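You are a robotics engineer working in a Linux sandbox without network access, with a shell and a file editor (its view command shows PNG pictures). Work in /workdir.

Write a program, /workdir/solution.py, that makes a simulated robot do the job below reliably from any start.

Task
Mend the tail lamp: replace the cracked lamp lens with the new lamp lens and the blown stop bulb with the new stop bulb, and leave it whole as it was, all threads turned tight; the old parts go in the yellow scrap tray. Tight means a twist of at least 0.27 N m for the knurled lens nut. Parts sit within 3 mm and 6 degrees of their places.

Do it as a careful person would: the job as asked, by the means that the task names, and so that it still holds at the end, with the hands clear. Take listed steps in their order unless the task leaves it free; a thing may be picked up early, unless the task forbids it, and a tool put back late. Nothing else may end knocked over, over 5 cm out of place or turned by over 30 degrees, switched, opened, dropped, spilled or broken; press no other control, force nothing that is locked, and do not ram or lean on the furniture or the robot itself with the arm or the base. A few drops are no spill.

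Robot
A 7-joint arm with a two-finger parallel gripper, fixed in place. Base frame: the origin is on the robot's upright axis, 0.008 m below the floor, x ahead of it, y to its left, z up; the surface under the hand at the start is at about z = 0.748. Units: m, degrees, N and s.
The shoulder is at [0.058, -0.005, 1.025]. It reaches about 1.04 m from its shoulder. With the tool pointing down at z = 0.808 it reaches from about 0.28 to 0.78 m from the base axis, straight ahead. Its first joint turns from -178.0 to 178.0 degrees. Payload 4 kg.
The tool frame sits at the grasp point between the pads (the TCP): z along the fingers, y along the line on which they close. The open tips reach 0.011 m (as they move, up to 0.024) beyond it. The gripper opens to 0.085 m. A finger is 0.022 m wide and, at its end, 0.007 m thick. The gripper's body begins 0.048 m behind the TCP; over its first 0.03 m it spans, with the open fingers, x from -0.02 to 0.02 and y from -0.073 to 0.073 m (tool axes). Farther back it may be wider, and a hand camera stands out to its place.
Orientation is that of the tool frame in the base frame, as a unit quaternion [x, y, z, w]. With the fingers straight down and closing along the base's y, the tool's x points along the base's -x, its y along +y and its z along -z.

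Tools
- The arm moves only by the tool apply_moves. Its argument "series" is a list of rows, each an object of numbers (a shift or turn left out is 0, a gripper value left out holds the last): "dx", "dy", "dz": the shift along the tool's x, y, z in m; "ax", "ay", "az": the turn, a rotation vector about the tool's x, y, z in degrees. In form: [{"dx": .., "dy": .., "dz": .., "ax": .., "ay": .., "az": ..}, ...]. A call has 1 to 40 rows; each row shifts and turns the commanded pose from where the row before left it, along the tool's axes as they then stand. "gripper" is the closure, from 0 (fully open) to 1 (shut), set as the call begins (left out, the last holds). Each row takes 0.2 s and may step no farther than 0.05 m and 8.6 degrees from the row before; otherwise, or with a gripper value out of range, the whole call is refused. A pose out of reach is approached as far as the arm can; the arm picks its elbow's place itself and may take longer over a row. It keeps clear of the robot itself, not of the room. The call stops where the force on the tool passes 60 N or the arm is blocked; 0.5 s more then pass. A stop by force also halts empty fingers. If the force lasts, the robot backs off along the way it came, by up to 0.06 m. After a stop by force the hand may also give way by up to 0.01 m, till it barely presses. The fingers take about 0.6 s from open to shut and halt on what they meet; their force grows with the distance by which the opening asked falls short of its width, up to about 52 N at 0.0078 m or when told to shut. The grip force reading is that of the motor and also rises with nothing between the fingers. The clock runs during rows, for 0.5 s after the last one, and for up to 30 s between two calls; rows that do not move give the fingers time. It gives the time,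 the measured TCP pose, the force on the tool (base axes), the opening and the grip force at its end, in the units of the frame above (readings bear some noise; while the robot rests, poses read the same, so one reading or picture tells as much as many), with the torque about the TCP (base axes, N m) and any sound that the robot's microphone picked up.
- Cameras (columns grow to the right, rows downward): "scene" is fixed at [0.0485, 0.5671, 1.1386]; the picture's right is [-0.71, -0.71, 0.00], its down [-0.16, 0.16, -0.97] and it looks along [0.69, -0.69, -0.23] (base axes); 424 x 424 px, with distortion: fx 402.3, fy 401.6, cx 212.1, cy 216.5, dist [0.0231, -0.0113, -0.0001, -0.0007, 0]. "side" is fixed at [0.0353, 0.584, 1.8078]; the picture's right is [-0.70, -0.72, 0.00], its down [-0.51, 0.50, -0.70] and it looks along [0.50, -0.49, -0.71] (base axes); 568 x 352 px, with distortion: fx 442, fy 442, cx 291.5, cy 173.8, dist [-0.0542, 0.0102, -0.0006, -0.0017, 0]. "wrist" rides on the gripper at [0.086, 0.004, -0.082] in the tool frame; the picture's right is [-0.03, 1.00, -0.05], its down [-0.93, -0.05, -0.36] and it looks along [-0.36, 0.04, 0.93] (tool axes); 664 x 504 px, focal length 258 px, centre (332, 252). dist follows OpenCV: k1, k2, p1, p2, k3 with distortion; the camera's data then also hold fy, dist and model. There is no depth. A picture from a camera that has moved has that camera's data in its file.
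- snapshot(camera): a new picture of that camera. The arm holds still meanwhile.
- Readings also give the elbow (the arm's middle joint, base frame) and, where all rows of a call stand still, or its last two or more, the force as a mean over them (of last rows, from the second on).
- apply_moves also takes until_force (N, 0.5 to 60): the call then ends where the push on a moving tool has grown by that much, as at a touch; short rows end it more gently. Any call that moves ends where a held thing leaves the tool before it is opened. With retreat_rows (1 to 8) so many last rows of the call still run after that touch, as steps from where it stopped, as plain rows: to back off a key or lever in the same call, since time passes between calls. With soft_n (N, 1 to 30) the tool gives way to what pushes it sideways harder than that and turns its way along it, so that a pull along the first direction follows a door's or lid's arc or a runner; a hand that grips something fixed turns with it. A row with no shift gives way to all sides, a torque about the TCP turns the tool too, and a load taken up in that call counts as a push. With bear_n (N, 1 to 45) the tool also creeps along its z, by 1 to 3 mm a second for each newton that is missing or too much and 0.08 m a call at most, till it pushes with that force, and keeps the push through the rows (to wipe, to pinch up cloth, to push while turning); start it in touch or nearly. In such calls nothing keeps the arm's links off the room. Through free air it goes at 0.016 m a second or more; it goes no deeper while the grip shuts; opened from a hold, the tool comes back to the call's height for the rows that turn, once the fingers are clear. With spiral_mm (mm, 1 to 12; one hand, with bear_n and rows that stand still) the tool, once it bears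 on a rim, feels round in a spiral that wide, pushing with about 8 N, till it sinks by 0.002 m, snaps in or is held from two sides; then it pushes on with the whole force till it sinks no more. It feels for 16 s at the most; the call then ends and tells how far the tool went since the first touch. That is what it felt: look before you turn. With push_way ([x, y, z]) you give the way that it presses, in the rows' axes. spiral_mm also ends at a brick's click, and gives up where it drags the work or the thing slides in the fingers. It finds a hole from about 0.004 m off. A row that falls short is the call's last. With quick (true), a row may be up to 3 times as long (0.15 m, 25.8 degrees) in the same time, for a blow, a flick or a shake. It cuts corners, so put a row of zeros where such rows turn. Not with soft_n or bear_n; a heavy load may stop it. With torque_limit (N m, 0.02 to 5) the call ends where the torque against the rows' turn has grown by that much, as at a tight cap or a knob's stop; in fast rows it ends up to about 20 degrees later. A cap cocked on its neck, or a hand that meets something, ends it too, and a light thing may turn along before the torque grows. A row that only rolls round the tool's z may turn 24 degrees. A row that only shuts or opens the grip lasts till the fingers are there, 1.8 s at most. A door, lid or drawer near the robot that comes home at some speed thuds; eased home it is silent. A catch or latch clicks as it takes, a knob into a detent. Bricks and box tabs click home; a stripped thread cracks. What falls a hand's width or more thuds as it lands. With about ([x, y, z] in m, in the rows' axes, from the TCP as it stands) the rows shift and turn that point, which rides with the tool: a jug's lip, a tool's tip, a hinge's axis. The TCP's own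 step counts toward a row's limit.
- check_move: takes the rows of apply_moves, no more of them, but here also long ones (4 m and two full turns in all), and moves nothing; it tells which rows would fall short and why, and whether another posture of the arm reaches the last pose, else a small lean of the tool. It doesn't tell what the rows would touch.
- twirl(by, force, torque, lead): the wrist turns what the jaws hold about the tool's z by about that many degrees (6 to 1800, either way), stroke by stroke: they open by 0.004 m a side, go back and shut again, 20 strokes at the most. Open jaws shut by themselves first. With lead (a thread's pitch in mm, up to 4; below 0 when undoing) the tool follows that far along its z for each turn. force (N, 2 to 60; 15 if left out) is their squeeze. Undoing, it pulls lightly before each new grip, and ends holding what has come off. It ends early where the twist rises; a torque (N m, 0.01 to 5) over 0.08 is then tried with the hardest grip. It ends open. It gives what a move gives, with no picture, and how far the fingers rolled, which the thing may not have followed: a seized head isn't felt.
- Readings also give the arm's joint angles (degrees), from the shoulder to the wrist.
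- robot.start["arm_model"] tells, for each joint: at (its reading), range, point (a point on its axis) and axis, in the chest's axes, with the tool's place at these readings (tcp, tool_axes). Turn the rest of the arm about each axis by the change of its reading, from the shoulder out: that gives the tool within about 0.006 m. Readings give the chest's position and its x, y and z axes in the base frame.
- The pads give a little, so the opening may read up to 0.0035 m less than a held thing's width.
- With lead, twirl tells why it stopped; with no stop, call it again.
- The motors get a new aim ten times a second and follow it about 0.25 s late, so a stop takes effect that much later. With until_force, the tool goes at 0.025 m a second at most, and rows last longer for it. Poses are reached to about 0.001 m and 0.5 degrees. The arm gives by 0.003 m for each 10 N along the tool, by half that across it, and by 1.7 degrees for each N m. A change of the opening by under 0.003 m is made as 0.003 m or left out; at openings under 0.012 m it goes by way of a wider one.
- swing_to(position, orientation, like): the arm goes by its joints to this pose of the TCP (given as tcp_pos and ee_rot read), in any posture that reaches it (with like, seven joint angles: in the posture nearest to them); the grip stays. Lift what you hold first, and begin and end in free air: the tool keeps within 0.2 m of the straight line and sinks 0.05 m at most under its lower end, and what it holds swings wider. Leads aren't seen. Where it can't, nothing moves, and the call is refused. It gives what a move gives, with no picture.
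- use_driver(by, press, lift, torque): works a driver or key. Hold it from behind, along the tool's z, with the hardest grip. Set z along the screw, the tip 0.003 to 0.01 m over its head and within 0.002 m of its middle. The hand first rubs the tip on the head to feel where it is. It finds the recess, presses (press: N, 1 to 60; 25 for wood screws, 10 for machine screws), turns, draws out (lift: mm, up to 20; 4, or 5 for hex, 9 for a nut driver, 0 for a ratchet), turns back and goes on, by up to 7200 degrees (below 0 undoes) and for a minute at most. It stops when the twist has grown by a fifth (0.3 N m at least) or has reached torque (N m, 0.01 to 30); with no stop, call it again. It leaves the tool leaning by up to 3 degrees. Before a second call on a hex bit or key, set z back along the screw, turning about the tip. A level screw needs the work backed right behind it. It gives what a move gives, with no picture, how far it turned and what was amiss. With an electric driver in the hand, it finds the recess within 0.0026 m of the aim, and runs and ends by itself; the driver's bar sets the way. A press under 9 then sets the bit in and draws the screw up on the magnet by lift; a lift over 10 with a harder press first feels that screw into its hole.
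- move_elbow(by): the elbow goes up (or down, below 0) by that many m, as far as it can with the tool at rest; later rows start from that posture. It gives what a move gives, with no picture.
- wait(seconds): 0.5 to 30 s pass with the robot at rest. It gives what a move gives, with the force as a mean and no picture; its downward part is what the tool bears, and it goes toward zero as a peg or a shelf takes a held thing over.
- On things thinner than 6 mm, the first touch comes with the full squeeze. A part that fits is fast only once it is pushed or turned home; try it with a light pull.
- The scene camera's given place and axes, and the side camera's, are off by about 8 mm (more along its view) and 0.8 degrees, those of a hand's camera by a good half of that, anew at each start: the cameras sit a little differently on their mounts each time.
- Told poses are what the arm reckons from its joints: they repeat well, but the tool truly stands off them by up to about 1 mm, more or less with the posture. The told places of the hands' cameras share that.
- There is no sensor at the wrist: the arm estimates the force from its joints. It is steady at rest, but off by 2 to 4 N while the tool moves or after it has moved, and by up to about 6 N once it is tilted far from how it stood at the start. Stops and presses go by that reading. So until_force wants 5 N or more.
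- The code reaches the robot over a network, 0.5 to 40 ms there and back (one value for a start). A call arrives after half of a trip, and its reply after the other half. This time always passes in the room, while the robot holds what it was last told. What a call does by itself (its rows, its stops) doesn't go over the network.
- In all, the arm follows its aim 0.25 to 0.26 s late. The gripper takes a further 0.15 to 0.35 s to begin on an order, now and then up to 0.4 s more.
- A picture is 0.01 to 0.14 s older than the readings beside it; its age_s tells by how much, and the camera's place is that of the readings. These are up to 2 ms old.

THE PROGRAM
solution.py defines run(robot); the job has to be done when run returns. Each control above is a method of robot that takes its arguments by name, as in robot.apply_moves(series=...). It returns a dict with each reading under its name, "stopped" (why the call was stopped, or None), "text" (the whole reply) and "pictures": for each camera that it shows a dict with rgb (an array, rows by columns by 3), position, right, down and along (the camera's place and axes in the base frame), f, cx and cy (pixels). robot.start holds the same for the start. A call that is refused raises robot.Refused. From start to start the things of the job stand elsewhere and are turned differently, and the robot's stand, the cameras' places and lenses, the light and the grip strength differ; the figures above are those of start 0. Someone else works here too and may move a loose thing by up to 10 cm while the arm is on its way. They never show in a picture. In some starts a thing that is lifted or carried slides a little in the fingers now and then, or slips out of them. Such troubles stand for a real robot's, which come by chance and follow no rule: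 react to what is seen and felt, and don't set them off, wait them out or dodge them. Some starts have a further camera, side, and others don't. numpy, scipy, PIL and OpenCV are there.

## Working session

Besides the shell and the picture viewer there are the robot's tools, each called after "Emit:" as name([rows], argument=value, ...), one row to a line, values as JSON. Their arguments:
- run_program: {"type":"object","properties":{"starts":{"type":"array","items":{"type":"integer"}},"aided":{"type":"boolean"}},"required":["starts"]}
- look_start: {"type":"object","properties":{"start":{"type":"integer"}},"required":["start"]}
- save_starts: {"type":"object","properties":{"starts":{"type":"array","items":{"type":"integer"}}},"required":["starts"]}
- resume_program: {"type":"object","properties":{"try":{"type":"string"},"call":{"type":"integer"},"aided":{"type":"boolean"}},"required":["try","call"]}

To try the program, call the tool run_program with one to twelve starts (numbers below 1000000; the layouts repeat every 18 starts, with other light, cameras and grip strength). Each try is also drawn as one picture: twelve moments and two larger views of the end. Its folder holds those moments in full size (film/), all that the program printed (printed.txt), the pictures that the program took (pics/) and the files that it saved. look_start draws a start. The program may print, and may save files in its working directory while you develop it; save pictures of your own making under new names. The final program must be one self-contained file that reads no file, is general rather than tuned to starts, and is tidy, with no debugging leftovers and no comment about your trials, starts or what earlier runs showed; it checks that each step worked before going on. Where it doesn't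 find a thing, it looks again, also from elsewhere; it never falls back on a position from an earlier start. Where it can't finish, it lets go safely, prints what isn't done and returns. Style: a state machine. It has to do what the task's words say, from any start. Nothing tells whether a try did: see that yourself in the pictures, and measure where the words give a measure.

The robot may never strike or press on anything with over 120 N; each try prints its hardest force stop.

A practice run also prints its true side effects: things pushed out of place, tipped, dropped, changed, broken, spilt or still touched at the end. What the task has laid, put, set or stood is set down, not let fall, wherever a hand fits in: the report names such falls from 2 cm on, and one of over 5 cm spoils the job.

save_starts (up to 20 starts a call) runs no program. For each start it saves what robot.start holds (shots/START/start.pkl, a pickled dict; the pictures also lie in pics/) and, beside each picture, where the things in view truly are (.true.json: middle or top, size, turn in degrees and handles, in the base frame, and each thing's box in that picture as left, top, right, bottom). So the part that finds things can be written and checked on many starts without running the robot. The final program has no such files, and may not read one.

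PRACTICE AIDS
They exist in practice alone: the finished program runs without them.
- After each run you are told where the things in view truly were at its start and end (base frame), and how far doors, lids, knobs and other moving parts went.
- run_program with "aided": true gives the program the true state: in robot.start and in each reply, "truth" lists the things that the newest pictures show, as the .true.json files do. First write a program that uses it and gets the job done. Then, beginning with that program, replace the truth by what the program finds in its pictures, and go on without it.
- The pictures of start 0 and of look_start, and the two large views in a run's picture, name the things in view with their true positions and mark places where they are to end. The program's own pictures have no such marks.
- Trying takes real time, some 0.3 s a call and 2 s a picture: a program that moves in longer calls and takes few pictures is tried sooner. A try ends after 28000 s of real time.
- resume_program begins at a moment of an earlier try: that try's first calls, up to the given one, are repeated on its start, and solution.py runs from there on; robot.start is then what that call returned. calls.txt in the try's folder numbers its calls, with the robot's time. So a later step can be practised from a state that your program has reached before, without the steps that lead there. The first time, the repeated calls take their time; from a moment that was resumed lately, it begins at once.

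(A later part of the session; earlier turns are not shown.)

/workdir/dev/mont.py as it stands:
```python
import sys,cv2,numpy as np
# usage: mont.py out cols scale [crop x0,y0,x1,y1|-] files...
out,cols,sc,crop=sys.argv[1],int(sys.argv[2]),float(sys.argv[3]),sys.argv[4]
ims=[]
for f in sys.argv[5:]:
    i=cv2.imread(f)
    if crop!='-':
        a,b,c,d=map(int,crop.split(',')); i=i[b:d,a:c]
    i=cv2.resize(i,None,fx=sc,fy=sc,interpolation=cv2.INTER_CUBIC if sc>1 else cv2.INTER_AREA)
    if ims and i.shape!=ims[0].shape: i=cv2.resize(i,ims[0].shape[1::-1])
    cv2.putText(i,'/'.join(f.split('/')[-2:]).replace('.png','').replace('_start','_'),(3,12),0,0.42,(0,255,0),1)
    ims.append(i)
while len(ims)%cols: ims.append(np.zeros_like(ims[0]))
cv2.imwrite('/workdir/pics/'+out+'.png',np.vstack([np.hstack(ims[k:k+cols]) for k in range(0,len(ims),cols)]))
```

```bash
cd /workdir && cat src/30_sight.py; ls runs/036_start2000/pics/*.png | xargs -n1 basename | tr '\n' ' '; ls dev
```

```text
# ------------------------------------------------------------------------------------------- sight

VIVID = 2.0 * np.eye(3) - 1.0 / 3  # makes a change of colour count for more than one of brightness


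class View:
    """A picture with its camera; `mount` is how the camera truly stands against its told pose."""

    def __init__(self, picture, mount=Pose(), hand=None, load=None):
        self.rgb = cv2.GaussianBlur(picture["rgb"].astype(np.float32), (0, 0), 0.6)
        self.told = Pose(picture["position"], np.array([picture[axis] for axis in ("right", "down", "along")]).T)
        self.camera = self.told * mount
        self.focal, self.centre = picture["f"], np.array([picture["cx"], picture["cy"]]) - 0.5
        self.hand = hand
        self.clear = np.ones(self.rgb.shape[:2], np.float32)
        for thing in filter(None, (hand, load)):
            for part in thing.bodies:
                cv2.fillConvexPoly(self.clear, cv2.convexHull(self.project(thing.at(part.points)).astype(np.int32)), 0)
        self.clear = largest_patch(cv2.erode(self.clear, np.ones((9, 9)))).astype(np.float32)

    def project(self, points, camera=None):
        q = (camera or self.camera).local(points)
        return self.focal * q[..., :2] / np.maximum(q[..., 2:], 0.005) + self.centre

    def inside(self, pixels, border=2):
        return ((pixels >= border) & (pixels < np.array(self.rgb.shape[1::-1]) - 1 - border)).all(-1)

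    @cached_property
    def tints(self):
        """For each colour that matters, how well each pixel has it (0 to 1)."""
        hue, saturation, value = cv2.split(cv2.cvtColor(self.rgb, cv2.COLOR_RGB2HSV))
        log = np.log(cv2.GaussianBlur(self.rgb, (0, 0), 1.2) + 25)
        smooth = np.hypot(norm(cv2.Sobel(log, -1, 1, 0)), norm(cv2.Sobel(log, -1, 0, 1))) < 0.3
        labels, _ = ndimage.label(ndimage.binary_erosion(smooth & (value > 30) & (self.clear > 0), border_value=1))
        area = np.bincount(labels.ravel())
        vivid = np.bincount(labels.ravel(), saturation.ravel()) / area
        table = (area > 0.04 * labels.size) & (vivid > 0.13) & (vivid < 0.58)
        table[0] = False
        table &= np.abs(vivid - vivid[np.argmax(area * table)]) < 0.07
        bare = ndimage.binary_dilation(table[labels], iterations=3).astype(np.float32)
        bare = cv2.morphologyEx(bare, cv2.MORPH_CLOSE, np.ones((5, 5)))

        def tint(hues, saturations, darkest):
            return ((1 - bare) * band(wrap(hue), *hues, 5) * band(saturation, *saturations, 0.06)
                    * band(value, darkest, 999, 15))

        tints = {"bare": bare, "red": tint((-30, 20), (0.5, 2), 40), "amber": tint((13, 52), (0.48, 2), 50),
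                 "pink": tint((-40, 30), (0.1, 0.66), 80), "cream": tint((21, 72), (0.07, 0.66), 100),
                 "yellow": tint((28, 66), (0.42, 2), 40), "brass": tint((20, 64), (0.38, 2), 15),
                 "grey": tint((-999, 999), (-1, 0.22), 55), "paper": tint((-999, 999), (-1, 0.28), 120),
                 "black": (1 - bare) * band(value, -99, 80, 15) * band(value * saturation, -99, 26, 6)}
        return tints | {"not " + name: 1 - tints[name] for name in ("grey", "black")}

    def sees(self, points):
        pixels = self.project(points)
        return self.inside(pixels) * sample(self.clear, pixels)

    def outline(self, thing, others=(), spacing=3.0):
        """Visible points on the outlines of a thing's parts (its own axes), with their outward normals."""
        points, normals = [], []
        for part in thing.parts:
            pixels = self.project(thing.at(part.points))
            loop = cv2.convexHull(pixels.astype(np.float32), returnPoints=False)[:, 0]
            loop = np.append(loop, loop[0])
            sides = np.diff(pixels[loop], axis=0)
            run = np.append(0, np.cumsum(norm(sides)))
            marks = np.arange(spacing / 2, run[-1], max(spacing, run[-1] / 300))
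            side = np.searchsorted(run, marks) - 1
            found = np.stack([np.interp(marks, run, axis) for axis in part.points[loop].T], -1)
            seen = ~thing.hides(thing.at(found), self.camera.p, -0.0003, but=part)
            points.append(found[seen])
            normals.append(unit(sides[side][seen, ::-1] * [1, -1]))
        points, normals = np.vstack(points), np.vstack(normals)
        seen = self.inside(self.project(thing.at(points)))
        for other in (self.hand, *others):
            if other:
                seen &= ~other.hides(thing.at(points), self.camera.p, 0.001)
        return points[seen], normals[seen]

    def edges(self, pixels, normals, reach):
        """The offset of the likeliest edge along each normal, and how distinct it is (0 to 1)."""
        steps = np.arange(-np.ceil(2 * reach + 2), np.ceil(2 * reach + 2) + 0.1, 0.5)
        line = pixels[:, None] + steps[:, None] * normals[:, None]
        along = normals[:, None, ::-1] * [1, -1]
        left, mid, right = (sample(self.rgb, line + k * along) @ VIVID for k in (-1.5, 0, 1.5))
        colour = (left + mid + right) / 3
        slope = norm(colour[:, 2:] - colour[:, :-2])
        contrast = np.maximum(slope - norm(left - right)[:, 1:-1] / 3, 0) / (colour[:, 1:-1].sum(-1) / 1.7 + 80)
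        distinct = (contrast ** 2 / (contrast ** 2 + 0.03 ** 2))[:, 1:-1]
        before, peak, after = slope[:, :-2], slope[:, 1:-1], slope[:, 2:]
        distinct *= (peak >= before) & (peak > after)
        bend = np.maximum(2 * peak - before - after, np.abs(after - before) + 1e-6)
        offset = steps[2:-2] + 0.25 * (after - before) / bend
        best = np.arange(len(pixels)), np.argmax(distinct * np.exp(-0.5 * (offset / reach) ** 2), axis=1)
        return offset[best], distinct[best]


def band(values, low, high, soft):
    return np.clip(np.minimum(values - low, high - values) / (2 * soft) + 0.5, 0, 1)


def largest_patch(mask):
    labels, _ = ndimage.label(mask)
    return labels == 1 + np.argmax(np.bincount(labels.ravel(), minlength=2)[1:])


def sample(image, pixels):
    flat = np.asarray(pixels, np.float32).reshape(-1, 1, 2)
    values = [cv2.remap(image, flat[k:k + 30000], None, cv2.INTER_LINEAR, borderMode=cv2.BORDER_REPLICATE)
              for k in range(0, len(flat), 30000)]
    return np.concatenate(values or [[]]).reshape(pixels.shape[:-1] + image.shape[2:])


def fit(thing, views, leeway, reach=6.0, frame=None, others=()):
    """Move a thing till its outlines lie on edges.

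    leeway: how far each of these may well be off, 0 where it is known: shift (3) and turn (3) in
    `frame`, scale, stretch (3), and the camera's shift (3) and turn (3).
    """
    frame = frame or Pose(thing.pose.p)
    leeway = np.pad(np.array(leeway, float), (0, 16 - len(leeway)))
    basis = np.diag(leeway)[leeway > 0]

    def varied(u):
        q = u @ basis
        pose = frame * Pose(q[:3], turn(q[3:6])) * frame.inverse() * thing.pose
        return Thing(thing.parts, pose, thing.size * (1 + q[6] + q[7:10])), Pose(q[10:13], turn(q[13:]))

    u = np.zeros(len(basis))
    for near in np.geomspace(reach, 0.6, 12).clip(1.0):
        now, mount = varied(u)
        nudged = [varied(u + 1e-3 * e) for e in np.eye(len(u))]
        slopes, offsets, weights = [], [], []
        for view in views:
            points, normals = view.outline(now, others)
            pixels = view.project(now.at(points), view.camera * mount)
            offset, distinct = view.edges(pixels, normals, near)
            slopes.append(np.stack([((view.project(t.at(points), view.camera * m) - pixels) * normals).sum(-1)
                                    for t, m in nudged], -1) / 1e-3)
            offsets.append(offset)
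            weights.append(distinct)
        slopes, offsets, weights = np.vstack(slopes), np.hstack(offsets), np.hstack(weights)
        step = np.zeros(len(u))
        for _ in range(3):
            weighted = slopes.T * weights / (1 + ((offsets - slopes @ step) / near) ** 2) ** 2 / near ** 2
            step = np.linalg.solve(weighted @ slopes + np.eye(len(u)), weighted @ offsets - u)
        u += step
    now, mount = varied(u)
    now.support = (weights * np.exp(-0.5 * offsets ** 2)).sum() / (len(weights) + 3)
    now.evidence = now.support ** 2 * len(weights)
    return now, mount


def tint_at(views, name, points, unseen=0.0):
    """How well points have a colour, as the mean over the views that see them."""
    seen = [view.sees(points) for view in views]
    total = sum(weight * sample(view.tints[name], view.project(points)) for view, weight in zip(views, seen))
    return (total + 0.05 * unseen) / (sum(seen) + 0.05)


def grid(centre, extent, cell):
    steps = np.arange(-extent, extent + cell / 2, cell)
    return centre + steps[None, :, None] * X + steps[:, None, None] * Y


def sightings(marks, views, centre, extent, possible, count=8):
    """The poses on the level of `centre` where the coloured marks match best, with their scores."""
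    cell = 0.003
    plan = grid(centre, extent + 0.12, cell)
    maps = {}
    for name, points in marks.items():
        tint = tint_at(views, name, plan + points[0, 2] * Z, 0.5 * name.startswith("not"))
        maps[name] = cv2.GaussianBlur(tint, (0, 0), 0.8)
    places = plan[(tint_at(views, "bare", plan + 0.012 * Z, 1.0) < 0.6) & (norm(plan - centre) < extent)]
    if possible:
        places = places[possible(places)]
    yaws = np.arange(0, 360, 10)
    scores = np.ones((len(yaws), len(places)))
    for score, yaw in zip(scores, yaws):
        for name, points in marks.items():
            cells = np.rint((places[:, None] + points @ turn(yaw * Z).T - plan[0, 0])[..., :2] / cell).astype(int)
            score *= maps[name][tuple(cells.clip(0, len(plan) - 1).T[::-1])].mean(0)
    for _ in range(count):
        if not (scores > 0.07).any():
            break
        yaw, place = np.unravel_index(scores.argmax(), scores.shape)
        yield Pose(places[place], turn(yaws[yaw] * Z)), scores[yaw, place]
        scores[:, norm(places - places[place]) < 0.02] = 0


000_scene.png 000_side.png 000_wrist.png 005_wrist.png 007_wrist.png 009_wrist.png 012_wrist.png 014_wrist.png 017_wrist.png 019_wrist.png 022_wrist.png 024_wrist.png 100_wrist.png 122_wrist.png 130_wrist.png 132_wrist.png 134_wrist.png 137_wrist.png 152_wrist.png 161_wrist.png 165_wrist.png 170_wrist.png 174_wrist.png 179_wrist.png 183_wrist.png 189_wrist.png 200_wrist.png 206_wrist.png 217_wrist.png 222_wrist.png 226_wrist.png 232_wrist.png 240_wrist.png 244_wrist.png 251_wrist.png 266_wrist.png 291_wrist.png 294_wrist.png 296_wrist.png 300_wrist.png 308_wrist.png 313_wrist.png 321_wrist.png 323_wrist.png 325_wrist.png 327_wrist.png 329_wrist.png 332_wrist.png 336_wrist.png 346_wrist.png 350_wrist.png 360_wrist.png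 362_wrist.png 365_wrist.png 367_wrist.png 369_wrist.png 371_wrist.png 375_wrist.png 384_wrist.png 388_wrist.png 398_wrist.png 400_wrist.png 403_wrist.png 406_wrist.png 410_wrist.png 414_wrist.png 419_wrist.png 428_wrist.png 433_wrist.png 524_wrist.png 526_wrist.png 528_wrist.png 593_wrist.png 604_wrist.png 608_wrist.png 612_wrist.png 617_wrist.png 624_wrist.png 630_wrist.png 640_wrist.png 717_wrist.png 719_wrist.png 721_wrist.png build.sh
cal.pkl
collect.py
colours.py
drops.py
e1.py
e10.py
e11.py
e2.py
e3.py
e4.py
e5.py
e6.py
e7.py
e8.py
e9.py
ed.py
ev.py
events.py
mont.py
press.py
probe.py
rep.py
sh.sh
t1.py
t2.py
t3.py
t4.py
t5.py
t6.py
t7.py
v.py
xlib.py
```

```bash
cd /workdir && P=runs/036_start2000/pics; python3 dev/mont.py chk 3 0.65 - $P/321_wrist.png $P/323_wrist.png $P/325_wrist.png $P/398_wrist.png $P/400_wrist.png $P/403_wrist.png $P/524_wrist.png $P/526_wrist.png $P/528_wrist.png; cat dev/probe.py; cat dev/xlib.py | head -60
```

```text
# ---- dev probe
import pickle,sys,time,traceback
np.set_printoptions(precision=4, suppress=True, linewidth=220)
_L=open('log.txt','w'); _S=dict(t=0,T={},n=0,calls=0,fresh=set())
def _log(*a): print(f"{_S['t']:6.1f} #{_S['calls']}",*a,file=_L,flush=True)
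def _who(): return '<'.join(f.name for f in traceback.extract_stack()[::-1][2:9] if f.name not in('send','move','_w','run','_run','go','_go','<genexpr>','_call','_fit','_look'))[:44]
_DROP=DROPS
def _maybe_drop(r,kw):
    job=_S['job']; rows=kw['series']
    if not job.held: _S['due']=None; _S['seen']=False
    elif not _S.get('seen') and job.arm.held_at and 'gripper' not in kw and (job.arm.pose.R@np.sum([[q['dx'],q['dy'],q['dz']] for q in rows],0))[2]>0.015 and _S['state']!='press_bulb':
        _S['seen']=True; key=_S['state']
        if key not in _S['once'] and _S['rng'].random()<_DROP.get(key,0): _S['due']=_S['t']+_S['rng'].uniform(*_DROP.get('delay',(0.8,4)))
        _S['once'].add(key)
    if _S['due'] and 'gripper' not in kw and _S['t']+0.2*len(rows)+0.5>_S['due']:
        k=int(np.clip((_S['due']-_S['t'])/0.2-2,0,len(rows)-1)); _S['due']=None; w=job.arm.held_at
        if k: r.apply_moves(**{**kw,'series':rows[:k]}); _S['calls']+=1
        rep=r.apply_moves(**{**kw,'series':rows[k:k+4]},gripper=1-(w+0.005)/0.085); _S['calls']+=1
        _log('FORCED DROP',job.held,_who(),f"{(rep['tcp_pos'][2]-job.bench.table)*1000:.0f}")
        return r.apply_moves(series=[{'dz':0}],gripper=1-(w-0.006)/0.085)
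    return r.apply_moves(**kw)
class _R:
    def __init__(s,r): s._r=r; s.start=r.start; s.Refused=r.Refused
    def __getattr__(s,k):
        def _call(**kw):
            _S['calls']+=1
            rep=_maybe_drop(s._r,kw) if k=='apply_moves' else getattr(s._r,k)(**kw); _S['t']=rep.get('t',_S['t']); _S['rep']=rep
            if k=='snapshot':
                _S['fresh']={t['name'] for t in rep.get('truth') or []}
                for t in rep.get('truth') or []: _S['T'][t['name']]=t
            else:
                o={a:(round(b,3) if isinstance(b,float) else b) for a,b in kw.items() if a in('gripper','until_force','bear_n','torque_limit','by')}
                _log(' ',_who(),len(kw.get('series',[])),o or '',(np.array(rep['tcp_pos'])*1000).round(1),'F',rep['force'],'Tz',rep['ft_torque'][2],'w',rep['grip_width'],rep['grasp_force'],'q',[round(rep['joint angles'][j]) for j in (2,5,6)],rep['stopped'] or '',*[l for l in rep['text'].splitlines() if l.startswith('heard')])
            return rep
        return _call
_NAMES={OLD_LENS:'cracked lamp lens',NEW_LENS:'new lamp lens',OLD_BULB:'blown stop bulb',NEW_BULB:'new stop bulb',LENS_NUT:'knurled lens nut',SCRAP_TRAY:'yellow scrap tray'}
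def _err(name,thing,frame=None):
    t=_S['T'].get(_NAMES.get(name))
    if not t or 'centre' not in t or _NAMES[name] not in _S['fresh']: return f'sup {getattr(thing,"support",-1):.2f}'
    e=(thing.centre()-t['centre'])*1000
    return f"err {(e if frame is None else e@frame).round(1)} tilt {angle_between(thing.pose.z,Z):.1f}/{t['tilt']} "+(f"sup {thing.support:.2f} sc {thing.score:.2f}" if hasattr(thing,'score') else '')
_look0=Bench.look
def _look(s):
    v=_look0(s); n=_S['n']=_S['n']+1; pic=dict(_S['rep']['pictures']['wrist']); rgb=pic.pop('rgb')
    pk=lambda t:(t.pose.p,t.pose.R,t.size)
    pickle.dump(dict(pic=pic,p=s.arm.pose.p,R=s.arm.pose.R,w=s.arm.opening,truth=dict(_S['T']),fresh=_S['fresh'],mount=(s.mount.p,s.mount.R),who=_who(),held=_S['job'].held,load=s.load and pk(s.load),things={k:pk(t) for k,t in s.things.items()},table=s.table,size=s.size),open(f'x_{n:03d}.pkl','wb'))
    cv2.imwrite(f'x_{n:03d}.png',rgb[...,::-1]); _log('LOOK',n,_who(),(s.arm.pose.local(v.told.at([0,.03,.12]))*1000).round(1)); return v
Bench.look=_look
_fit0=fit
def _fit(thing,views,*a,**k):
    r=_fit0(thing,views,*a,**k); w=_who()
    if not w.startswith(('find_things','find_in_hand')): _log('FIT',w,'moved',((r[0].centre()-thing.centre())*1000).round(1),turn_vector(r[0].pose.R@thing.pose.R.T).round(1),f'sup {r[0].support:.2f}')
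    return r
fit=_fit
def _wrap(cls,name,after):
    f=getattr(cls,name)
    def _w(s,*a,**k):
        r=f(s,*a,**k); after(s,r,*a); return r
    _w.__name__=name; setattr(cls,name,_w)
_wrap(Bench,'candidates',lambda s,r,name,*a:_log('CAND',name,[_err(name,t) for t in r[:3]]))
def _ml(s,r,*a):
    t=_S['T'].get('knurled lens nut')
    _log('LAMP',t and ((s.lamp.at(Z*(LENS_TOP+NUT_HEIGHT/2))-t['centre'])*1000).round(1),round(s.size,3),round(s.table,4),(s.mount.p*1000).round(1),turn_vector(s.mount.R).round(2))
_wrap(Bench,'measure_lamp',_ml)
_fih=find_in_hand
def find_in_hand(*a):
    r=_fih(*a); _S['sup']=r.support; return r
_ch=Handler.check_hold
def _w(s,*a,**k):
    b=_err(s.held,s.bench.carried(),s.arm.pose.R); r=_ch(s,*a,**k); _log('HOLD',s.held,'before',b,'after',_err(s.held,s.bench.carried(),s.arm.pose.R),(s.bench.load.pose.p*1000).round(1),f"sup {_S['sup']:.2f}"); return r
Handler.check_hold=_w
_wrap(Handler,'best_grasp',lambda s,g,name,*a:_log('GRASP',name,f'cost {s.grasp_cost(name,g):.1f} demerit {g.demerit:.1f} lean {norm(s.arm.lean_needed(g.tool)):.1f} bench {s.bench.cost(g.tool,g.opening,[name]):.1f}',g.opening,s.arm.posture(g.tool).round()))
_go0=Arm.go
def _go(s,goal,*a):
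    _go0(s,goal,*a); g=s.within_reach(goal); e=norm(g.p-s.pose.p); r=norm(turn_vector(g.R.T@s.pose.R))
    if e>0.005 or r>4: _log('SHORT',_who(),round(e*1000,1),round(r,1),s.joints.round())
_go.__name__='go'; Arm.go=_go
def _flip(s,r):
    if _DROP.get('flip'):
        b=s.bench; p=b.things[NEW_BULB].centre()+0.06*Z
        for pitch in (0,-60): b.travel(reaching(p,b.outward(p)+180,pitch,0.1,0.02))
        _log('FLIPPED',s.arm.joints)
_wrap(Job,'find_parts',_flip)
def _state(name):
    f=getattr(Job,name)
    def _w(s,*a,**k):
        if not a and sys._getframe(1).f_code.co_name=='run': _log('STATE',name,f'cpu {time.process_time():.0f}'); _S['state']=name
        try: return f(s,*a,**k)
        except Exception as e:
            _log('EXC',name,repr(e),'' if isinstance(e,Setback) else traceback.format_exc()); raise
    _w.__name__=name; setattr(Job,name,_w)
for _n,_f in list(vars(Job).items()):
    if callable(_f) and _n not in('run','__init__'): _state(_n)
def run(robot):
    for t in robot.start.get('truth') or []: _S['T'][t['name']]=t
    _S.update(due=None,once=set(),rng=np.random.default_rng(int(abs(sum(robot.start['pictures']['scene']['position']))*1e6)))
    j=_S['job']=Job(_R(robot)); j.setbacks[j.pull_old_bulb]=_DROP.get('lean',0); _S['job'].run(); _log('END')
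import numpy as np, pickle, time, cv2
from scipy.spatial.transform import Rotation as Rot
np.set_printoptions(precision=4, suppress=True, linewidth=200)
Z = np.array([0,0,1.])
def unit(v):
    v=np.asarray(v,float); return v/np.linalg.norm(v)
def heading(a):
    a=np.radians(a); return np.array([np.cos(a),np.sin(a),0.])
def down(yaw, pitch=0., roll=0.):
    """camera side is behind (opposite to heading yaw); pitch>0 points the fingers along the heading"""
    R=Rot.from_euler('z',yaw,degrees=True).as_matrix()@np.diag([-1.,1,-1])
    return R@Rot.from_euler('y',-pitch,degrees=True).as_matrix()@Rot.from_euler('x',roll,degrees=True).as_matrix()
class X:
    def __init__(s, robot):
        s.r=robot; s.n=0; s.truth={}
        s.note(robot.start); s.sync()
    def note(s,rep,show=False):
        s.last=rep
        s.p=np.array(rep['tcp_pos']); s.R=Rot.from_quat(rep['ee_rot']).as_matrix()
        tr=rep.get('truth')
        if tr:
            for t in (tr['things'] if isinstance(tr,dict) else tr): s.truth[t['name']]=t
        if show: print(rep['text'])
        return rep
    def sync(s):
        s.cp=s.p.copy(); s.cR=s.R.copy()
    def brief(s,tag=''):
        r=s.last
        extra=[l for l in r['text'].split('\n') if l.split(':')[0] not in ('t','tcp_pos','ee_rot','force','ft_torque','grip_width','grasp_force','joint angles','elbow','chest position','chest axes',"joints allow a turn about the tool's z of")]
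        print(tag,'t',r['t'],'p',r['tcp_pos'],'err',((s.p-s.cp)*1000).round(1),Rot.from_matrix(s.R@s.cR.T).as_rotvec(degrees=True).round(2),'F',r['force'],'T',r['ft_torque'],'w',r['grip_width'],r['grasp_force'],'q',r['joint angles'],[e[:70] for e in extra])
    def rows(s,p,R,step=0.04,turn=8.,n=None):
        rv=Rot.from_matrix(s.cR.T@R).as_rotvec(degrees=True)
        d=np.asarray(p)-s.cp
        n=n or max(1,int(np.ceil(max(np.linalg.norm(d)/step,np.linalg.norm(rv)/turn))))
        out=[]; Rk=s.cR; dR=Rot.from_rotvec(rv/n,degrees=True).as_matrix()
        for k in range(n):
            l=Rk.T@d/n
            out.append(dict(zip(('dx','dy','dz','ax','ay','az'),map(float,(*l,*(rv/n))))))
            Rk=Rk@dR
        return out
    def go(s,p=None,R=None,step=0.04,turn=8.,n=None,grip=None,tag='go',still=0,**kw):
        p=s.cp if p is None else np.asarray(p,float); R=s.cR if R is None else R
        rows=s.rows(p,R,step,turn,n)+[{'dx':0.}]*still
        if grip is not None: kw['gripper']=float(np.clip(1-grip/0.085,0,1))
        for i in range(0,len(rows),40):
            rep=s.note(s.r.apply_moves(series=rows[i:i+40],**kw))
            if rep['stopped']: break
        s.cp=p.copy(); s.cR=R.copy()
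        s.brief(tag)
        if rep['stopped'] or kw.get('bear_n') or kw.get('soft_n'): s.sync()
        return rep
    def grip(s,width,n=1):
        rep=s.note(s.r.apply_moves(series=[{'dx':0.}]*n,gripper=float(np.clip(1-width/0.085,0,1)))); s.brief('grip %.4f'%width); return rep
    def swing(s,p,R,like=None):
        kw={} if like is None else {'like':[float(a) for a in like]}
        rep=s.note(s.r.swing_to(position=[float(a) for a in p],orientation=[float(a) for a in Rot.from_matrix(R).as_quat()],**kw))
        s.cp=np.array(p,float); s.cR=R; s.brief('swing'); return rep
    def snap(s,name,cam='wrist'):
        rep=s.r.snapshot(camera=cam)
        tr=rep.get('truth')
```

View /workdir/pics/chk.png

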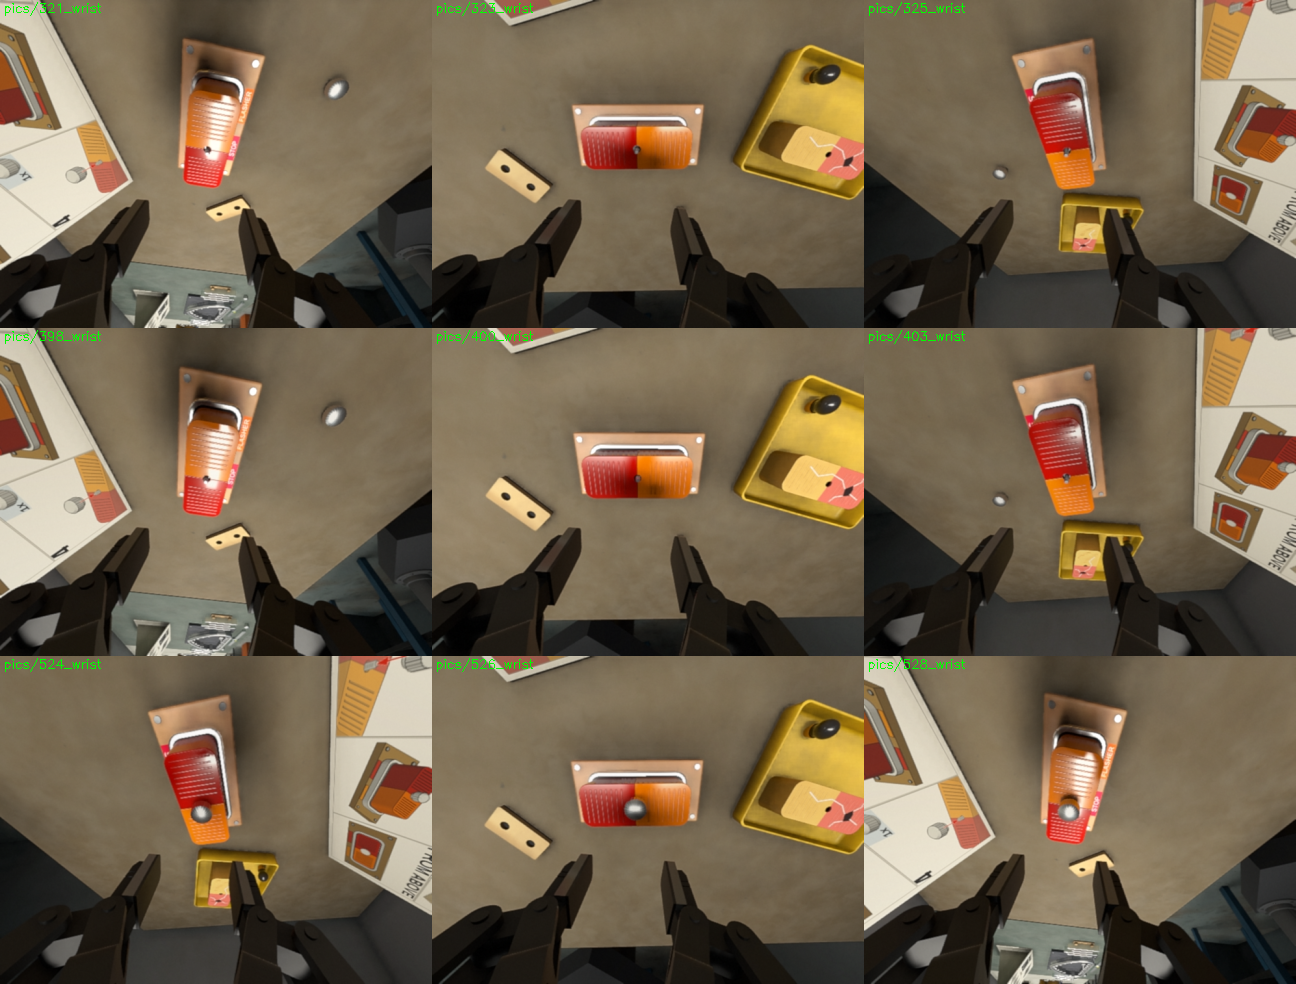

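```bash
cd /workdir && cat runs/036_start2000/pics/321_wrist.json; echo; cat runs/036_start2000/pics/000_wrist.json; echo; sed -n 1,30p runs/036_start2000/calls.txt | cut -c1-160; cat src/15_shapes.py | sed -n 1,200p
```

```text
{"position": [0.6527, 0.3875, 0.985], "right": [-0.5266, -0.8488, -0.0489], "down": [-0.6809, 0.3867, 0.6221], "along": [-0.509, 0.3607, -0.7815], "f": 253.6, "cx": 332.0, "cy": 252.0, "age_s": 0.108}
{"position": [0.4162, 0.0582, 1.1309], "right": [-0.1029, 0.9947, 0.0121], "down": [0.9271, 0.0915, 0.3636], "along": [0.3606, 0.0487, -0.9314], "f": 253.6, "cx": 332.0, "cy": 252.0, "age_s": 0.099}
1 8.2 s swing_to
2 8.9 s apply_moves
3 9.7 s apply_moves
4 9.7 s snapshot
5 11.2 s apply_moves
6 11.3 s snapshot
7 12.8 s apply_moves
8 12.8 s snapshot
9 19.6 s apply_moves
10 19.6 s snapshot
11 22.6 s apply_moves
12 22.6 s snapshot
13 25.8 s apply_moves
14 25.8 s snapshot
15 28.1 s apply_moves
16 28.2 s snapshot
17 31.9 s apply_moves
18 32.0 s snapshot
19 35.5 s apply_moves
20 35.6 s snapshot
21 43.0 s apply_moves
22 49.9 s apply_moves
23 50.7 s apply_moves
24 51.4 s apply_moves
25 53.3 s apply_moves
26 54.7 s apply_moves
27 59.5 s apply_moves
28 60.2 s apply_moves
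29 61.0 s apply_moves
30 62.1 s apply_moves
# ------------------------------------------------------------------------------------------ shapes


class Part:
    """A convex body or a flat figure, spanned by points. Only bodies hide things or are in the way."""

    def __init__(self, *points):
        self.points = np.vstack(points)
        self.solid = np.linalg.matrix_rank(self.points - self.points[0], 1e-6) == 3
        if self.solid:
            self.faces = np.unique(ConvexHull(self.points).equations.round(5), axis=0)

    def heights(self, points):
        return points @ self.faces[:, :3].T + self.faces[:, 3]

    def hides(self, points, eye, margin):
        near, far = self.heights(eye) - margin, self.heights(points) - margin
        cut = near / np.where(near == far, 1e-12, near - far)
        enter = np.where(near > 0, np.where(far < 0, cut, 2), 0).max(-1)
        leave = np.where((near <= 0) & (far > 0), cut, 1).min(-1)
        return enter < leave


class Thing:
    """Parts at a pose, stretched along their own axes by `size`."""

    def __init__(self, parts, pose, size=1.0):
        self.parts, self.pose, self.size = parts, pose, size * np.ones(3)
        self.bodies = [part for part in parts if part.solid]

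    def at(self, points):
        return self.pose.at(points * self.size)

    def local(self, points):
        return self.pose.local(points) / self.size

    def put(self, pose):
        return Thing(self.parts, pose, self.size)

    def points(self):
        return self.at(np.vstack([part.points for part in self.parts]))

    def centre(self):
        own = np.vstack([part.points for part in self.parts])
        return self.at((own.min(0) + own.max(0)) / 2)

    def resting(self, R):
        """The pose with these axes in which it stands on the level of the origin, its middle over it."""
        turned = self.put(Pose(R=R))
        return Pose(-np.array([*turned.centre()[:2], turned.points()[:, 2].min()]), R)

    def tilt(self):
        return angle_between(self.pose.z, Z)

    def distance(self, points):
        return np.min([part.heights(self.local(points)).max(-1) for part in self.bodies], axis=0)

    def hides(self, points, eye, margin, but=None):
        hidden = np.zeros(len(points), bool)
        for part in self.bodies:
            if part is not but:
                hidden |= part.hides(self.local(points), self.local(eye), margin)
        return hidden


def ring(radius, z, x=0.0, y=0.0):
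    return np.array([[x, y, z] + radius * heading(a) for a in range(0, 360, 12)])


def oblong(length, width, corner, z, x=0.0, y=0.0):
    """A level rectangle with round corners."""
    inner = np.array([length / 2 - corner, width / 2 - corner, 0])
    return np.array([[x, y, z] + inner * np.sign(heading(quarter + 45)) + corner * heading(quarter + a)
                     for quarter in range(0, 360, 90) for a in (range(0, 91, 15) if corner else [0])])


def slab(length, width, corner, low, high, x=0.0, y=0.0):
    return Part(oblong(length, width, corner, low, x, y), oblong(length, width, corner, high, x, y))


def ball(radius, z, x=0.0):
    return [ring(radius * heading(a)[0], z + radius * heading(a)[1], x) for a in range(-75, 91, 15)]


def drum(radius, low, high, x=0.0):
    return Part(ring(radius, low, x), ring(radius, high, x))


# A lens stands on its open rim, red half toward -x. So does the lamp, its origin on the table.
LENS_LENGTH, LENS_WIDTH, LENS_HEIGHT = 0.1272, 0.0519, 0.051
LENS_PLAN = (LENS_LENGTH, LENS_WIDTH, 0.013)
LENS_SEAT = 0.033
LENS_TOP = LENS_SEAT + LENS_HEIGHT
STUD_TOP = 0.093
SOCKET_X, SOCKET_TOP, GLOBE_SEAT = 0.0346, 0.049, 0.066
NUT_RADIUS, NUT_RIM, NUT_HEIGHT = 0.0118, 0.0159, 0.0187
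NUT_DEPTH = 0.027  # of its underside beyond the TCP, when held
GLOBE_RADIUS, BULB_FOOT, BULB_SAG = 0.012, -0.027, 9.0
TRAY_LENGTH, TRAY_WIDTH, TRAY_HEIGHT, TRAY_FLOOR = 0.2, 0.163, 0.031, 0.0045


def lens_parts(z=0.0):
    seam = [[0, side * LENS_WIDTH / 2, z + LENS_HEIGHT] for side in (-1, 1)]
    return [slab(*LENS_PLAN, z, z + LENS_HEIGHT), Part(oblong(*LENS_PLAN, z + LENS_HEIGHT)), Part(seam)]


def nut_parts(z=0.0):
    dome = ring(NUT_RADIUS, z + NUT_RIM), ring(0.005, z + NUT_HEIGHT)
    return [drum(NUT_RADIUS, z + 0.0046, z + NUT_RIM), Part(*dome)]


LENS = lens_parts() + [Part(ring(0.0044, LENS_HEIGHT)), Part(oblong(*LENS_PLAN, 0)),
                       Part(oblong(0.122, 0.0467, 0.0104, 0))]
NUT = nut_parts() + [drum(0.0082, 0, 0.0046)]
BULB = [Part(*ball(GLOBE_RADIUS, 0), ring(0.0075, -0.011)), drum(0.0073, -0.015, -0.011),
        drum(0.0095, -0.017, -0.015), Part(ring(0.006, BULB_FOOT), ring(0.0073, -0.025), ring(0.0073, -0.017))]
BOARD = [slab(0.191, 0.094, 0, 0, 0.016), slab(0.139, 0.0635, 0.016, 0.016, 0.030),
         Part(oblong(0.132, 0.056, 0.014, LENS_SEAT)),
         *(Part(ring(0.0042, 0.0193, x, y)) for x in (-0.0868, 0.0868) for y in (-0.0385, 0.0385))]
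SHUT_LAMP = BOARD + lens_parts(LENS_SEAT) + nut_parts(LENS_TOP)
OPEN_LAMP = BOARD + [slab(0.117, 0.042, 0.008, LENS_SEAT, 0.038),
                     drum(0.004, 0.038, 0.079), drum(0.003, 0.079, STUD_TOP),
                     drum(0.0095, 0.038, SOCKET_TOP, -SOCKET_X), drum(0.0095, 0.038, SOCKET_TOP + 0.002, SOCKET_X),
                     Part(*ball(GLOBE_RADIUS, GLOBE_SEAT, SOCKET_X))]
TRAY = [slab(TRAY_LENGTH - 0.007, TRAY_WIDTH - 0.007, 0, 0, TRAY_FLOOR)] + [wall for side in (-0.5, 0.5) for wall in (
    slab(TRAY_LENGTH - 0.004, 0.004, 0, 0, TRAY_HEIGHT, y=side * (TRAY_WIDTH - 0.004)),
    slab(0.004, TRAY_WIDTH - 0.004, 0, 0, TRAY_HEIGHT, x=side * (TRAY_LENGTH - 0.004)))]


def tip_reach(opening):
    """How far the finger tips stand beyond the TCP; they swing on 57.5 mm links."""
    return 0.011 - 0.044 + np.sqrt(0.0575 ** 2 - (opening / 2 - 0.0055) ** 2)


def hand_parts(opening):
    """Pads, fingers, links and wrist in the tool's frame."""
    y, z = opening / 2, tip_reach(opening)
    profiles = [(0.011, [(y, z), (y + 0.007, z), (y + 0.007, z - 0.04), (y, z - 0.04)]),
                (0.008, [(y + 0.007, z - 0.007), (y + 0.013, z - 0.01), (y + 0.013, z - 0.048), (y, z - 0.048)]),
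                (0.0185, [(y + 0.001, z - 0.044), (y + 0.012, z - 0.044), (0.02, -0.08), (0.006, -0.075)]),
                (0.014, [(y + 0.01, z - 0.044), (y + 0.031, z - 0.046), (0.068, -0.068), (0.01, -0.09)])]
    return [drum(0.04, -0.3, -0.075)] + [Part([[x, side * y, z] for x in (-half, half) for y, z in profile])
                                         for half, profile in profiles for side in (-1, 1)]


@cache
def hand_skin(opening):
    """Points all over the hand and its camera."""
    camera = slab(0.065, 0.1, 0, -0.115, -0.068, x=0.07)
    links = hand_parts(opening)[1:]
    chords = [np.linspace(a, b, 9) for part in (*links, camera) for a, b in itertools.combinations(part.points, 2)]
    points = np.vstack(chords + [ring(0.045, z) for z in np.arange(-0.3, -0.07, 0.025)])
    cells = np.where(points[:, 2:] > -0.02, 0.003, 0.012)
    return points[np.unique(np.rint(points / cells) * cells, axis=0, return_index=True)[1]]
```

```bash
cd /workdir && cat src/35_find.py; grep -h "FIT sits_at" runs/0{2,3}*_start*/log.txt | awk '{print}' | sed 's/.*FIT//' | tail -60
```

```text
def patch(xs, ys, z):
    return np.array([[x, y, z] for x in xs for y in ys])


def two_tone(first, second, z):
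    half = patch((0.016, 0.035, 0.054), (-0.019, 0, 0.019), z)
    return {first: half * [-1, 1, 1], second: half}


def dot(tint, z):
    return {tint: ring(0.006, z)[::5], "not " + tint: ring(0.019, z)[::3]}


OLD_LENS, NEW_LENS, OLD_BULB, NEW_BULB = "cracked lens", "new lens", "blown bulb", "new bulb"
LENS_NUT, SCRAP_TRAY, LAMP, LEAFLET = "lens nut", "scrap tray", "lamp", "leaflet"

# How a thing is known: its shape, its colours as seen from above, the ways it can lie (the usual one
# first), shifts from which to start its fit, and a hole (z pointing out) that tells its faces apart.
Kind = namedtuple("Kind", "parts marks rests slips hole", defaults=[[0], None])
LENS_RESTS = [Thing(LENS, Pose()).resting(turn(a * X)) for a in (0, 90, 180, 270)]
BULB_RESTS = [Pose(GLOBE_RADIUS * Z, turn(yaw * Z) @ turn((BULB_SAG - 90) * Y)) for yaw in range(0, 360, 45)]
BULB_STANDING = Pose(GLOBE_RADIUS * Z)
NUT_RESTS = [Thing(NUT, Pose()).resting(turn(yaw * Z) @ turn(tilt * Y))
             for tilt in (0, 50, 90, 180) for yaw in range(0, 360, 60 if tilt % 180 else 360)]
CAP_MARK = {"brass": patch((0.018, 0.023), (-0.003, 0.003), 0.009)}
LAMP_MARKS = (two_tone("pink", "cream", LENS_TOP) | dot("grey", LENS_TOP + NUT_RIM)
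              | {"bare": oblong(0.24, 0.15, 0.07, 0)[::2]})
LENS_TRAITS = LENS_RESTS, [0, -0.006, 0.006], Pose(LENS_HEIGHT * Z)
KINDS = {LAMP: Kind(SHUT_LAMP, LAMP_MARKS, [Pose()]),
         OLD_LENS: Kind(LENS, two_tone("pink", "cream", LENS_HEIGHT), *LENS_TRAITS),
         NEW_LENS: Kind(LENS, two_tone("red", "amber", LENS_HEIGHT), *LENS_TRAITS),
         OLD_BULB: Kind(BULB, dot("black", GLOBE_RADIUS), [BULB_STANDING, *BULB_RESTS]),
         NEW_BULB: Kind(BULB, dot("grey", GLOBE_RADIUS) | CAP_MARK, [*BULB_RESTS, BULB_STANDING]),
         LENS_NUT: Kind(NUT, dot("grey", NUT_RIM), NUT_RESTS, hole=Pose(R=turn(180 * X)))}
ON_TABLE = [0.005, 0.005, 0.0007, 0, 0, 12]
LOOSE = [0.005, 0.005, 0.005, 12, 12, 12]


def find_trays(views, centre, extent):
    cell = 0.003
    plan = grid(centre, extent + 0.15, cell)
    yellow = ndimage.binary_opening(tint_at(views, "yellow", plan + TRAY_HEIGHT * Z) > 0.55, np.ones((5, 5)))
    points = plan[largest_patch(yellow)]
    if len(points) * cell ** 2 < 0.3 * TRAY_LENGTH * TRAY_WIDTH:
        return []
    middle, sides, angle = cv2.minAreaRect(points[:, :2].astype(np.float32))
    pose = Pose([*middle, centre[2]], turn((angle + 90 * (sides[1] > sides[0])) * Z))
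    size = np.clip([max(sides) / TRAY_LENGTH, min(sides) / TRAY_WIDTH, 1], 0.85, 1.15)
    tray, _ = fit(Thing(TRAY, pose, size), views, [0.005, 0.005, 0, 0, 0, 3, 0, 0.03, 0.03, 0.02], 4)
    tray.score = 1.0
    return [tray]


def lies_as_usual(kind, thing):
    return abs(thing.tilt() - angle_between(kind.rests[0].z, Z)) < 25


def credit(kind, thing, views):
    """A factor for a way to lie: more for the usual one, and for one that has its hole where a hole shows."""
    darkness = []
    for view in views if kind.hole else ():
        points = thing.at(kind.hole.at(np.vstack([ring(0.001, 0), ring(0.006, 0)])))
        if unit(view.camera.p - points[0]) @ (thing.pose * kind.hole).z > 0.3 and view.sees(points).min() > 0.5:
            inner, outer = np.split(sample(view.rgb, view.project(points))[:, 0] + 20, 2)
            darkness.append(np.clip(4.7 - 5 * inner.mean() / np.percentile(outer, 20), -0.3, 1))
    return 1 + 0.2 * lies_as_usual(kind, thing) + np.mean(darkness or 0)


def likeness(thing):
    return thing.support * thing.score ** 0.5


def find_things(name, views, centre, extent, size, possible=None, leeway=ON_TABLE, levels=(0,), others=()):
    """What may be that thing within `extent` of a place, on the table or on levels above it; the likeliest first."""
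    kind, found = KINDS[name], []
    leads = [(score * (0.7 if level else 1), level, pose)
             for level in levels for pose, score in sightings(kind.marks, views, centre + level * Z, extent, possible)]
    for score, level, pose in sorted(leads, key=lambda lead: -lead[0]):
        near = [thing for thing in found if norm((thing.centre() - pose.p)[:2]) < 0.025]
        if len(found) >= 12 or len(near) >= 3 or any(thing.support > 0.6 for thing in near):
            continue
        starts = [Thing(kind.parts, pose * Pose(rest.p * size + slip * X, rest.R), size)
                  for rest in kind.rests for slip in kind.slips]
        fits = [fit(start, views, LOOSE if level else leeway, frame=Pose(start.centre()))[0] for start in starts]
        best = max(fits, key=lambda thing: thing.evidence * credit(kind, thing, views))
        best, _ = fit(best, views, LOOSE if level else leeway, 2, Pose(best.centre()), others)
        best.score = score
        found.append(best)
    found.sort(key=likeness, reverse=True)
    return [thing for rank, thing in enumerate(found)
            if all(norm(thing.centre() - better.centre()) > 0.025 for better in found[:rank])]


def find_in_hand(load, view, tool):
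    """A held thing: where it is thought to be, or where it has slid to between the pads."""
    pads = Pose(tool.at(0.015 * Z), tool.R)
    stayed, _ = fit(load, [view], [0.0007, 0.0003, 0.0007, 1, 2, 0.5], 2.5, pads)
    away = unit(pads.p - view.camera.p)
    across = np.cross(tool.y, away)
    slides = [u * across + v * away for u in np.arange(-0.009, 0.01, 0.003) for v in (-0.005, 0, 0.005)]
    slides += [-sunk * Z for sunk in np.arange(0.012, np.ptp(load.points()[:, 2]) / 2, 0.004)]
    leeway = [0.002, 0.0003, 0.002, 3 if load.parts is LENS else 0.5, 4, 0.5]
    slid = [fit(load.put(load.pose.shifted(slide)), [view], leeway, 4, pads)[0] for slide in slides]
    slid = max(slid, key=lambda thing: thing.support - 4 * norm(thing.centre() - load.centre()))
    return slid if slid.support > stayed.support + 0.1 else stayed


def find_leaflet(views, centre, outward):
    """The leaflet that leans back behind the lamp, as a wedge on its lower edge."""
    plan = grid(centre, 0.5, 0.004)
    paper = (tint_at(views, "paper", plan) > 0.5) & ((plan - centre) @ heading(outward) > 0.06)
    points = plan[largest_patch(ndimage.binary_closing(ndimage.binary_opening(paper), iterations=3))]
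    if len(points) < 300:
        return None
    edges = []
    for yaw in outward + np.arange(-30, 31):
        frame = Pose(centre, turn(yaw * Z))
        depth, along, _ = frame.local(points).T
        front = np.percentile(depth, 0.3)
        edges.append((np.sum(depth < front + 0.012), frame, front, along[depth < front + 0.03]))
    _, frame, front, along = max(edges, key=lambda edge: edge[0])
    ends = min(along.min(), along.max() - 0.44), max(along.max(), along.min() + 0.44)
    return Thing([Part([[front + back, end, z] for end in ends for back, z in ((0, 0), (0.2, 0), (0.2, 0.29))])], frame)


 sits_at<inspect<<module> moved [-0.1  0.5  0.1] [ 0.1 -0.   0. ] sup 0.82
 sits_at<check_lens<seat_lens moved [-0.1 -0.6 -0.2] [-0.1 -0.5 -0.3] sup 0.83
 sits_at<check_lens<inspect moved [-0.1 -0.5 -0.4] [-0.3 -0.4 -0.5] sup 0.79
 sits_at<inspect<<module> moved [-0.1 -0.1 -0.2] [0.  0.4 0. ] sup 0.89
 sits_at<check_lens<seat_lens moved [ 0.3  0.4 -0.4] [ 1.2 -0.8 -0.2] sup 0.80
 sits_at<check_lens<inspect moved [ 0.4 -1.  -1.7] [-0.6  0.1 -0.2] sup 0.68
 sits_at<inspect<<module> moved [ 0.  -1.  -1.6] [-0.4  0.2  0. ] sup 0.73
 sits_at<check_lens<seat_lens moved [ 0.1 -0.5 -0.4] [-0.6 -0.3  0.2] sup 0.78
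 sits_at<check_lens<seat_lens moved [-0.7  0.1  0. ] [-0.4 -0.2 -0.1] sup 0.86
 sits_at<check_lens<seat_lens moved [ 0.5 -0.1 -0.6] [-0.3 -0.1 -0.2] sup 0.77
 sits_at<check_lens<inspect moved [ 0.4  0.2 -0.4] [-0.5  0.1 -0.2] sup 0.76
 sits_at<inspect<<module> moved [-0.  -0.1 -0. ] [-0.1  0.4 -0. ] sup 0.87
 sits_at<check_lens<seat_lens moved [ 0.7  0.  -0.4] [-0.7 -1.7  0.1] sup 0.84
 sits_at<check_lens<inspect moved [ 0.7  0.  -0.6] [-0.7 -1.7  0.1] sup 0.80
 sits_at<inspect<<module> moved [-0.3 -0.2 -0.6] [-0.3  0.4  0. ] sup 0.84
 sits_at<check_lens<seat_lens moved [-0.1  0.1 -0.2] [-0.2 -0.3  0.1] sup 0.74
 sits_at<check_lens<inspect moved [-0.1 -0.4 -0.3] [-0.  -0.7  0.1] sup 0.76
 sits_at<inspect<<module> moved [-0.6 -0.1 -0.2] [-0.2  0.1 -0. ] sup 0.84
 sits_at<check_lens<seat_lens moved [-0.5 -0.9 -1.7] [-0.3  0.9  0. ] sup 0.71
 sits_at<check_lens<inspect moved [ 0.8 -0.5 -1. ] [-0.1 -2.5  0. ] sup 0.73
 sits_at<inspect<<module> moved [ 0.   0.1 -0.9] [0.5 0.4 0. ] sup 0.78
 sits_at<check_lens<seat_lens moved [ 0.9 -0.6 -0.3] [-1.2 -0.9  0.2] sup 0.80
 sits_at<check_lens<inspect moved [ 0.2 -0.1 -0.3] [-0.   1.2 -0. ] sup 0.74
 sits_at<inspect<<module> moved [ 0.1 -0.1  0.1] [-0.1  0.1  0. ] sup 0.83
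 sits_at<check_lens<seat_lens moved [ 0.6 -0.6 -0.3] [-0.9  0.2 -0.2] sup 0.79
 sits_at<check_lens<inspect moved [ 1.   0.1 -0.2] [ 1.1 -1.3  0. ] sup 0.76
 sits_at<inspect<<module> moved [-0.  -0.1 -0. ] [ 0.   0.4 -0. ] sup 0.85
 sits_at<check_lens<seat_lens moved [ 0.1  1.  -0. ] [ 1.4 -1.   0.3] sup 0.84
 sits_at<check_lens<inspect moved [0.2 1.2 0.2] [ 1.4 -0.8  0.2] sup 0.78
 sits_at<inspect<<module> moved [-0.   0.3  0.5] [-0.2 -0.2 -0.1] sup 0.86
 sits_at<check_lens<seat_lens moved [ 0.2  0.  -0.3] [-0.5  0.4 -0.1] sup 0.81
 sits_at<check_lens<inspect moved [ 0.4  0.1 -0.2] [-0.3  0.1 -0.2] sup 0.77
 sits_at<inspect<<module> moved [ 0.1 -0.  -0. ] [-0.1  0.2 -0.1] sup 0.86
 sits_at<check_lens<seat_lens moved [0.2 0.6 0.4] [-0.  -2.6  0.1] sup 0.79
 sits_at<check_lens<inspect moved [-0.8  0.2 -0.1] [-0.5  0.1 -0. ] sup 0.73
 sits_at<inspect<<module> moved [0.1 0.1 0.1] [-0.2 -0.1  0.1] sup 0.80
 sits_at<check_lens<seat_lens moved [0.1 0.3 0. ] [-0.4  0.3  0. ] sup 0.86
 sits_at<check_lens<inspect moved [0.1 0.6 0.3] [-0.4  0.6  0.1] sup 0.79
 sits_at<inspect<<module> moved [-0.1  0.2  0.3] [-0.1  0.2 -0.1] sup 0.88
 sits_at<check_lens<seat_lens moved [-0.3 -0.1 -1.1] [-0.9 -0.6  0.2] sup 0.74
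 sits_at<check_lens<inspect moved [ 0.7  0.5 -0.6] [ 0.9 -1.4  0. ] sup 0.72
 sits_at<inspect<<module> moved [-0.7  1.4  1. ] [0.3 0.1 0. ] sup 0.70
 sits_at<check_lens<seat_lens moved [-0.5  0.6 -0.2] [-0.4 -0.2  0. ] sup 0.78
 sits_at<check_lens<inspect moved [-0.4  0.7 -0.2] [-0.6  0.1  0.1] sup 0.76
 sits_at<inspect<<module> moved [ 0.1  0.1 -0. ] [-0.5  0.3 -0. ] sup 0.86
 sits_at<check_lens<seat_lens moved [-0.3 -0.8 -0. ] [-0.1 -0.5  0. ] sup 0.85
 sits_at<check_lens<inspect moved [-0.3 -0.6 -0.1] [-0.1 -0.2 -0.1] sup 0.83
 sits_at<inspect<<module> moved [-0.3  0.2 -0.1] [ 0.1  0.3 -0. ] sup 0.87
 sits_at<check_lens<seat_lens moved [-0.1 -0.7 -0.9] [-0.3 -0.2  0.1] sup 0.81
 sits_at<check_lens<inspect moved [ 0.  -0.8 -0.6] [-0.5 -0.4  0.1] sup 0.72
 sits_at<inspect<<module> moved [-0.1 -0.2 -0.5] [-0.3  0.6 -0.1] sup 0.82
 sits_at<check_lens<seat_lens moved [ 0.8 -0.9 -0.4] [-0.5 -1.6  0.1] sup 0.85
 sits_at<check_lens<inspect moved [ 0.9 -0.6 -0.3] [-0.6 -1.5  0.2] sup 0.81
 sits_at<inspect<<module> moved [-0.   0.  -0.3] [0.1 0.4 0. ] sup 0.85
 sits_at<check_lens<seat_lens moved [ 0.1  0.1 -0.6] [-0.5  0.3 -0.3] sup 0.84
 sits_at<check_lens<inspect moved [ 0.1 -0.  -0.5] [-0.2  0.1 -0.3] sup 0.80
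 sits_at<inspect<<module> moved [-0.1  0.1 -0.4] [-0.1  0.4 -0.1] sup 0.87
 sits_at<check_lens<seat_lens moved [-0.1  0.5 -0.5] [-0.5  0.6  0.1] sup 0.78
 sits_at<check_lens<inspect moved [ 0.7  0.5 -0.3] [ 0.  -1.7  0.1] sup 0.76
 sits_at<inspect<<module> moved [ 0.1 -0.  -0.2] [0.2 0.2 0. ] sup 0.83
```

Emit:
save_starts(starts=[2000])

```text
shots/2000: start.pkl, pics/000_scene.true.json, pics/000_wrist.true.json, pics/000_side.true.json
```

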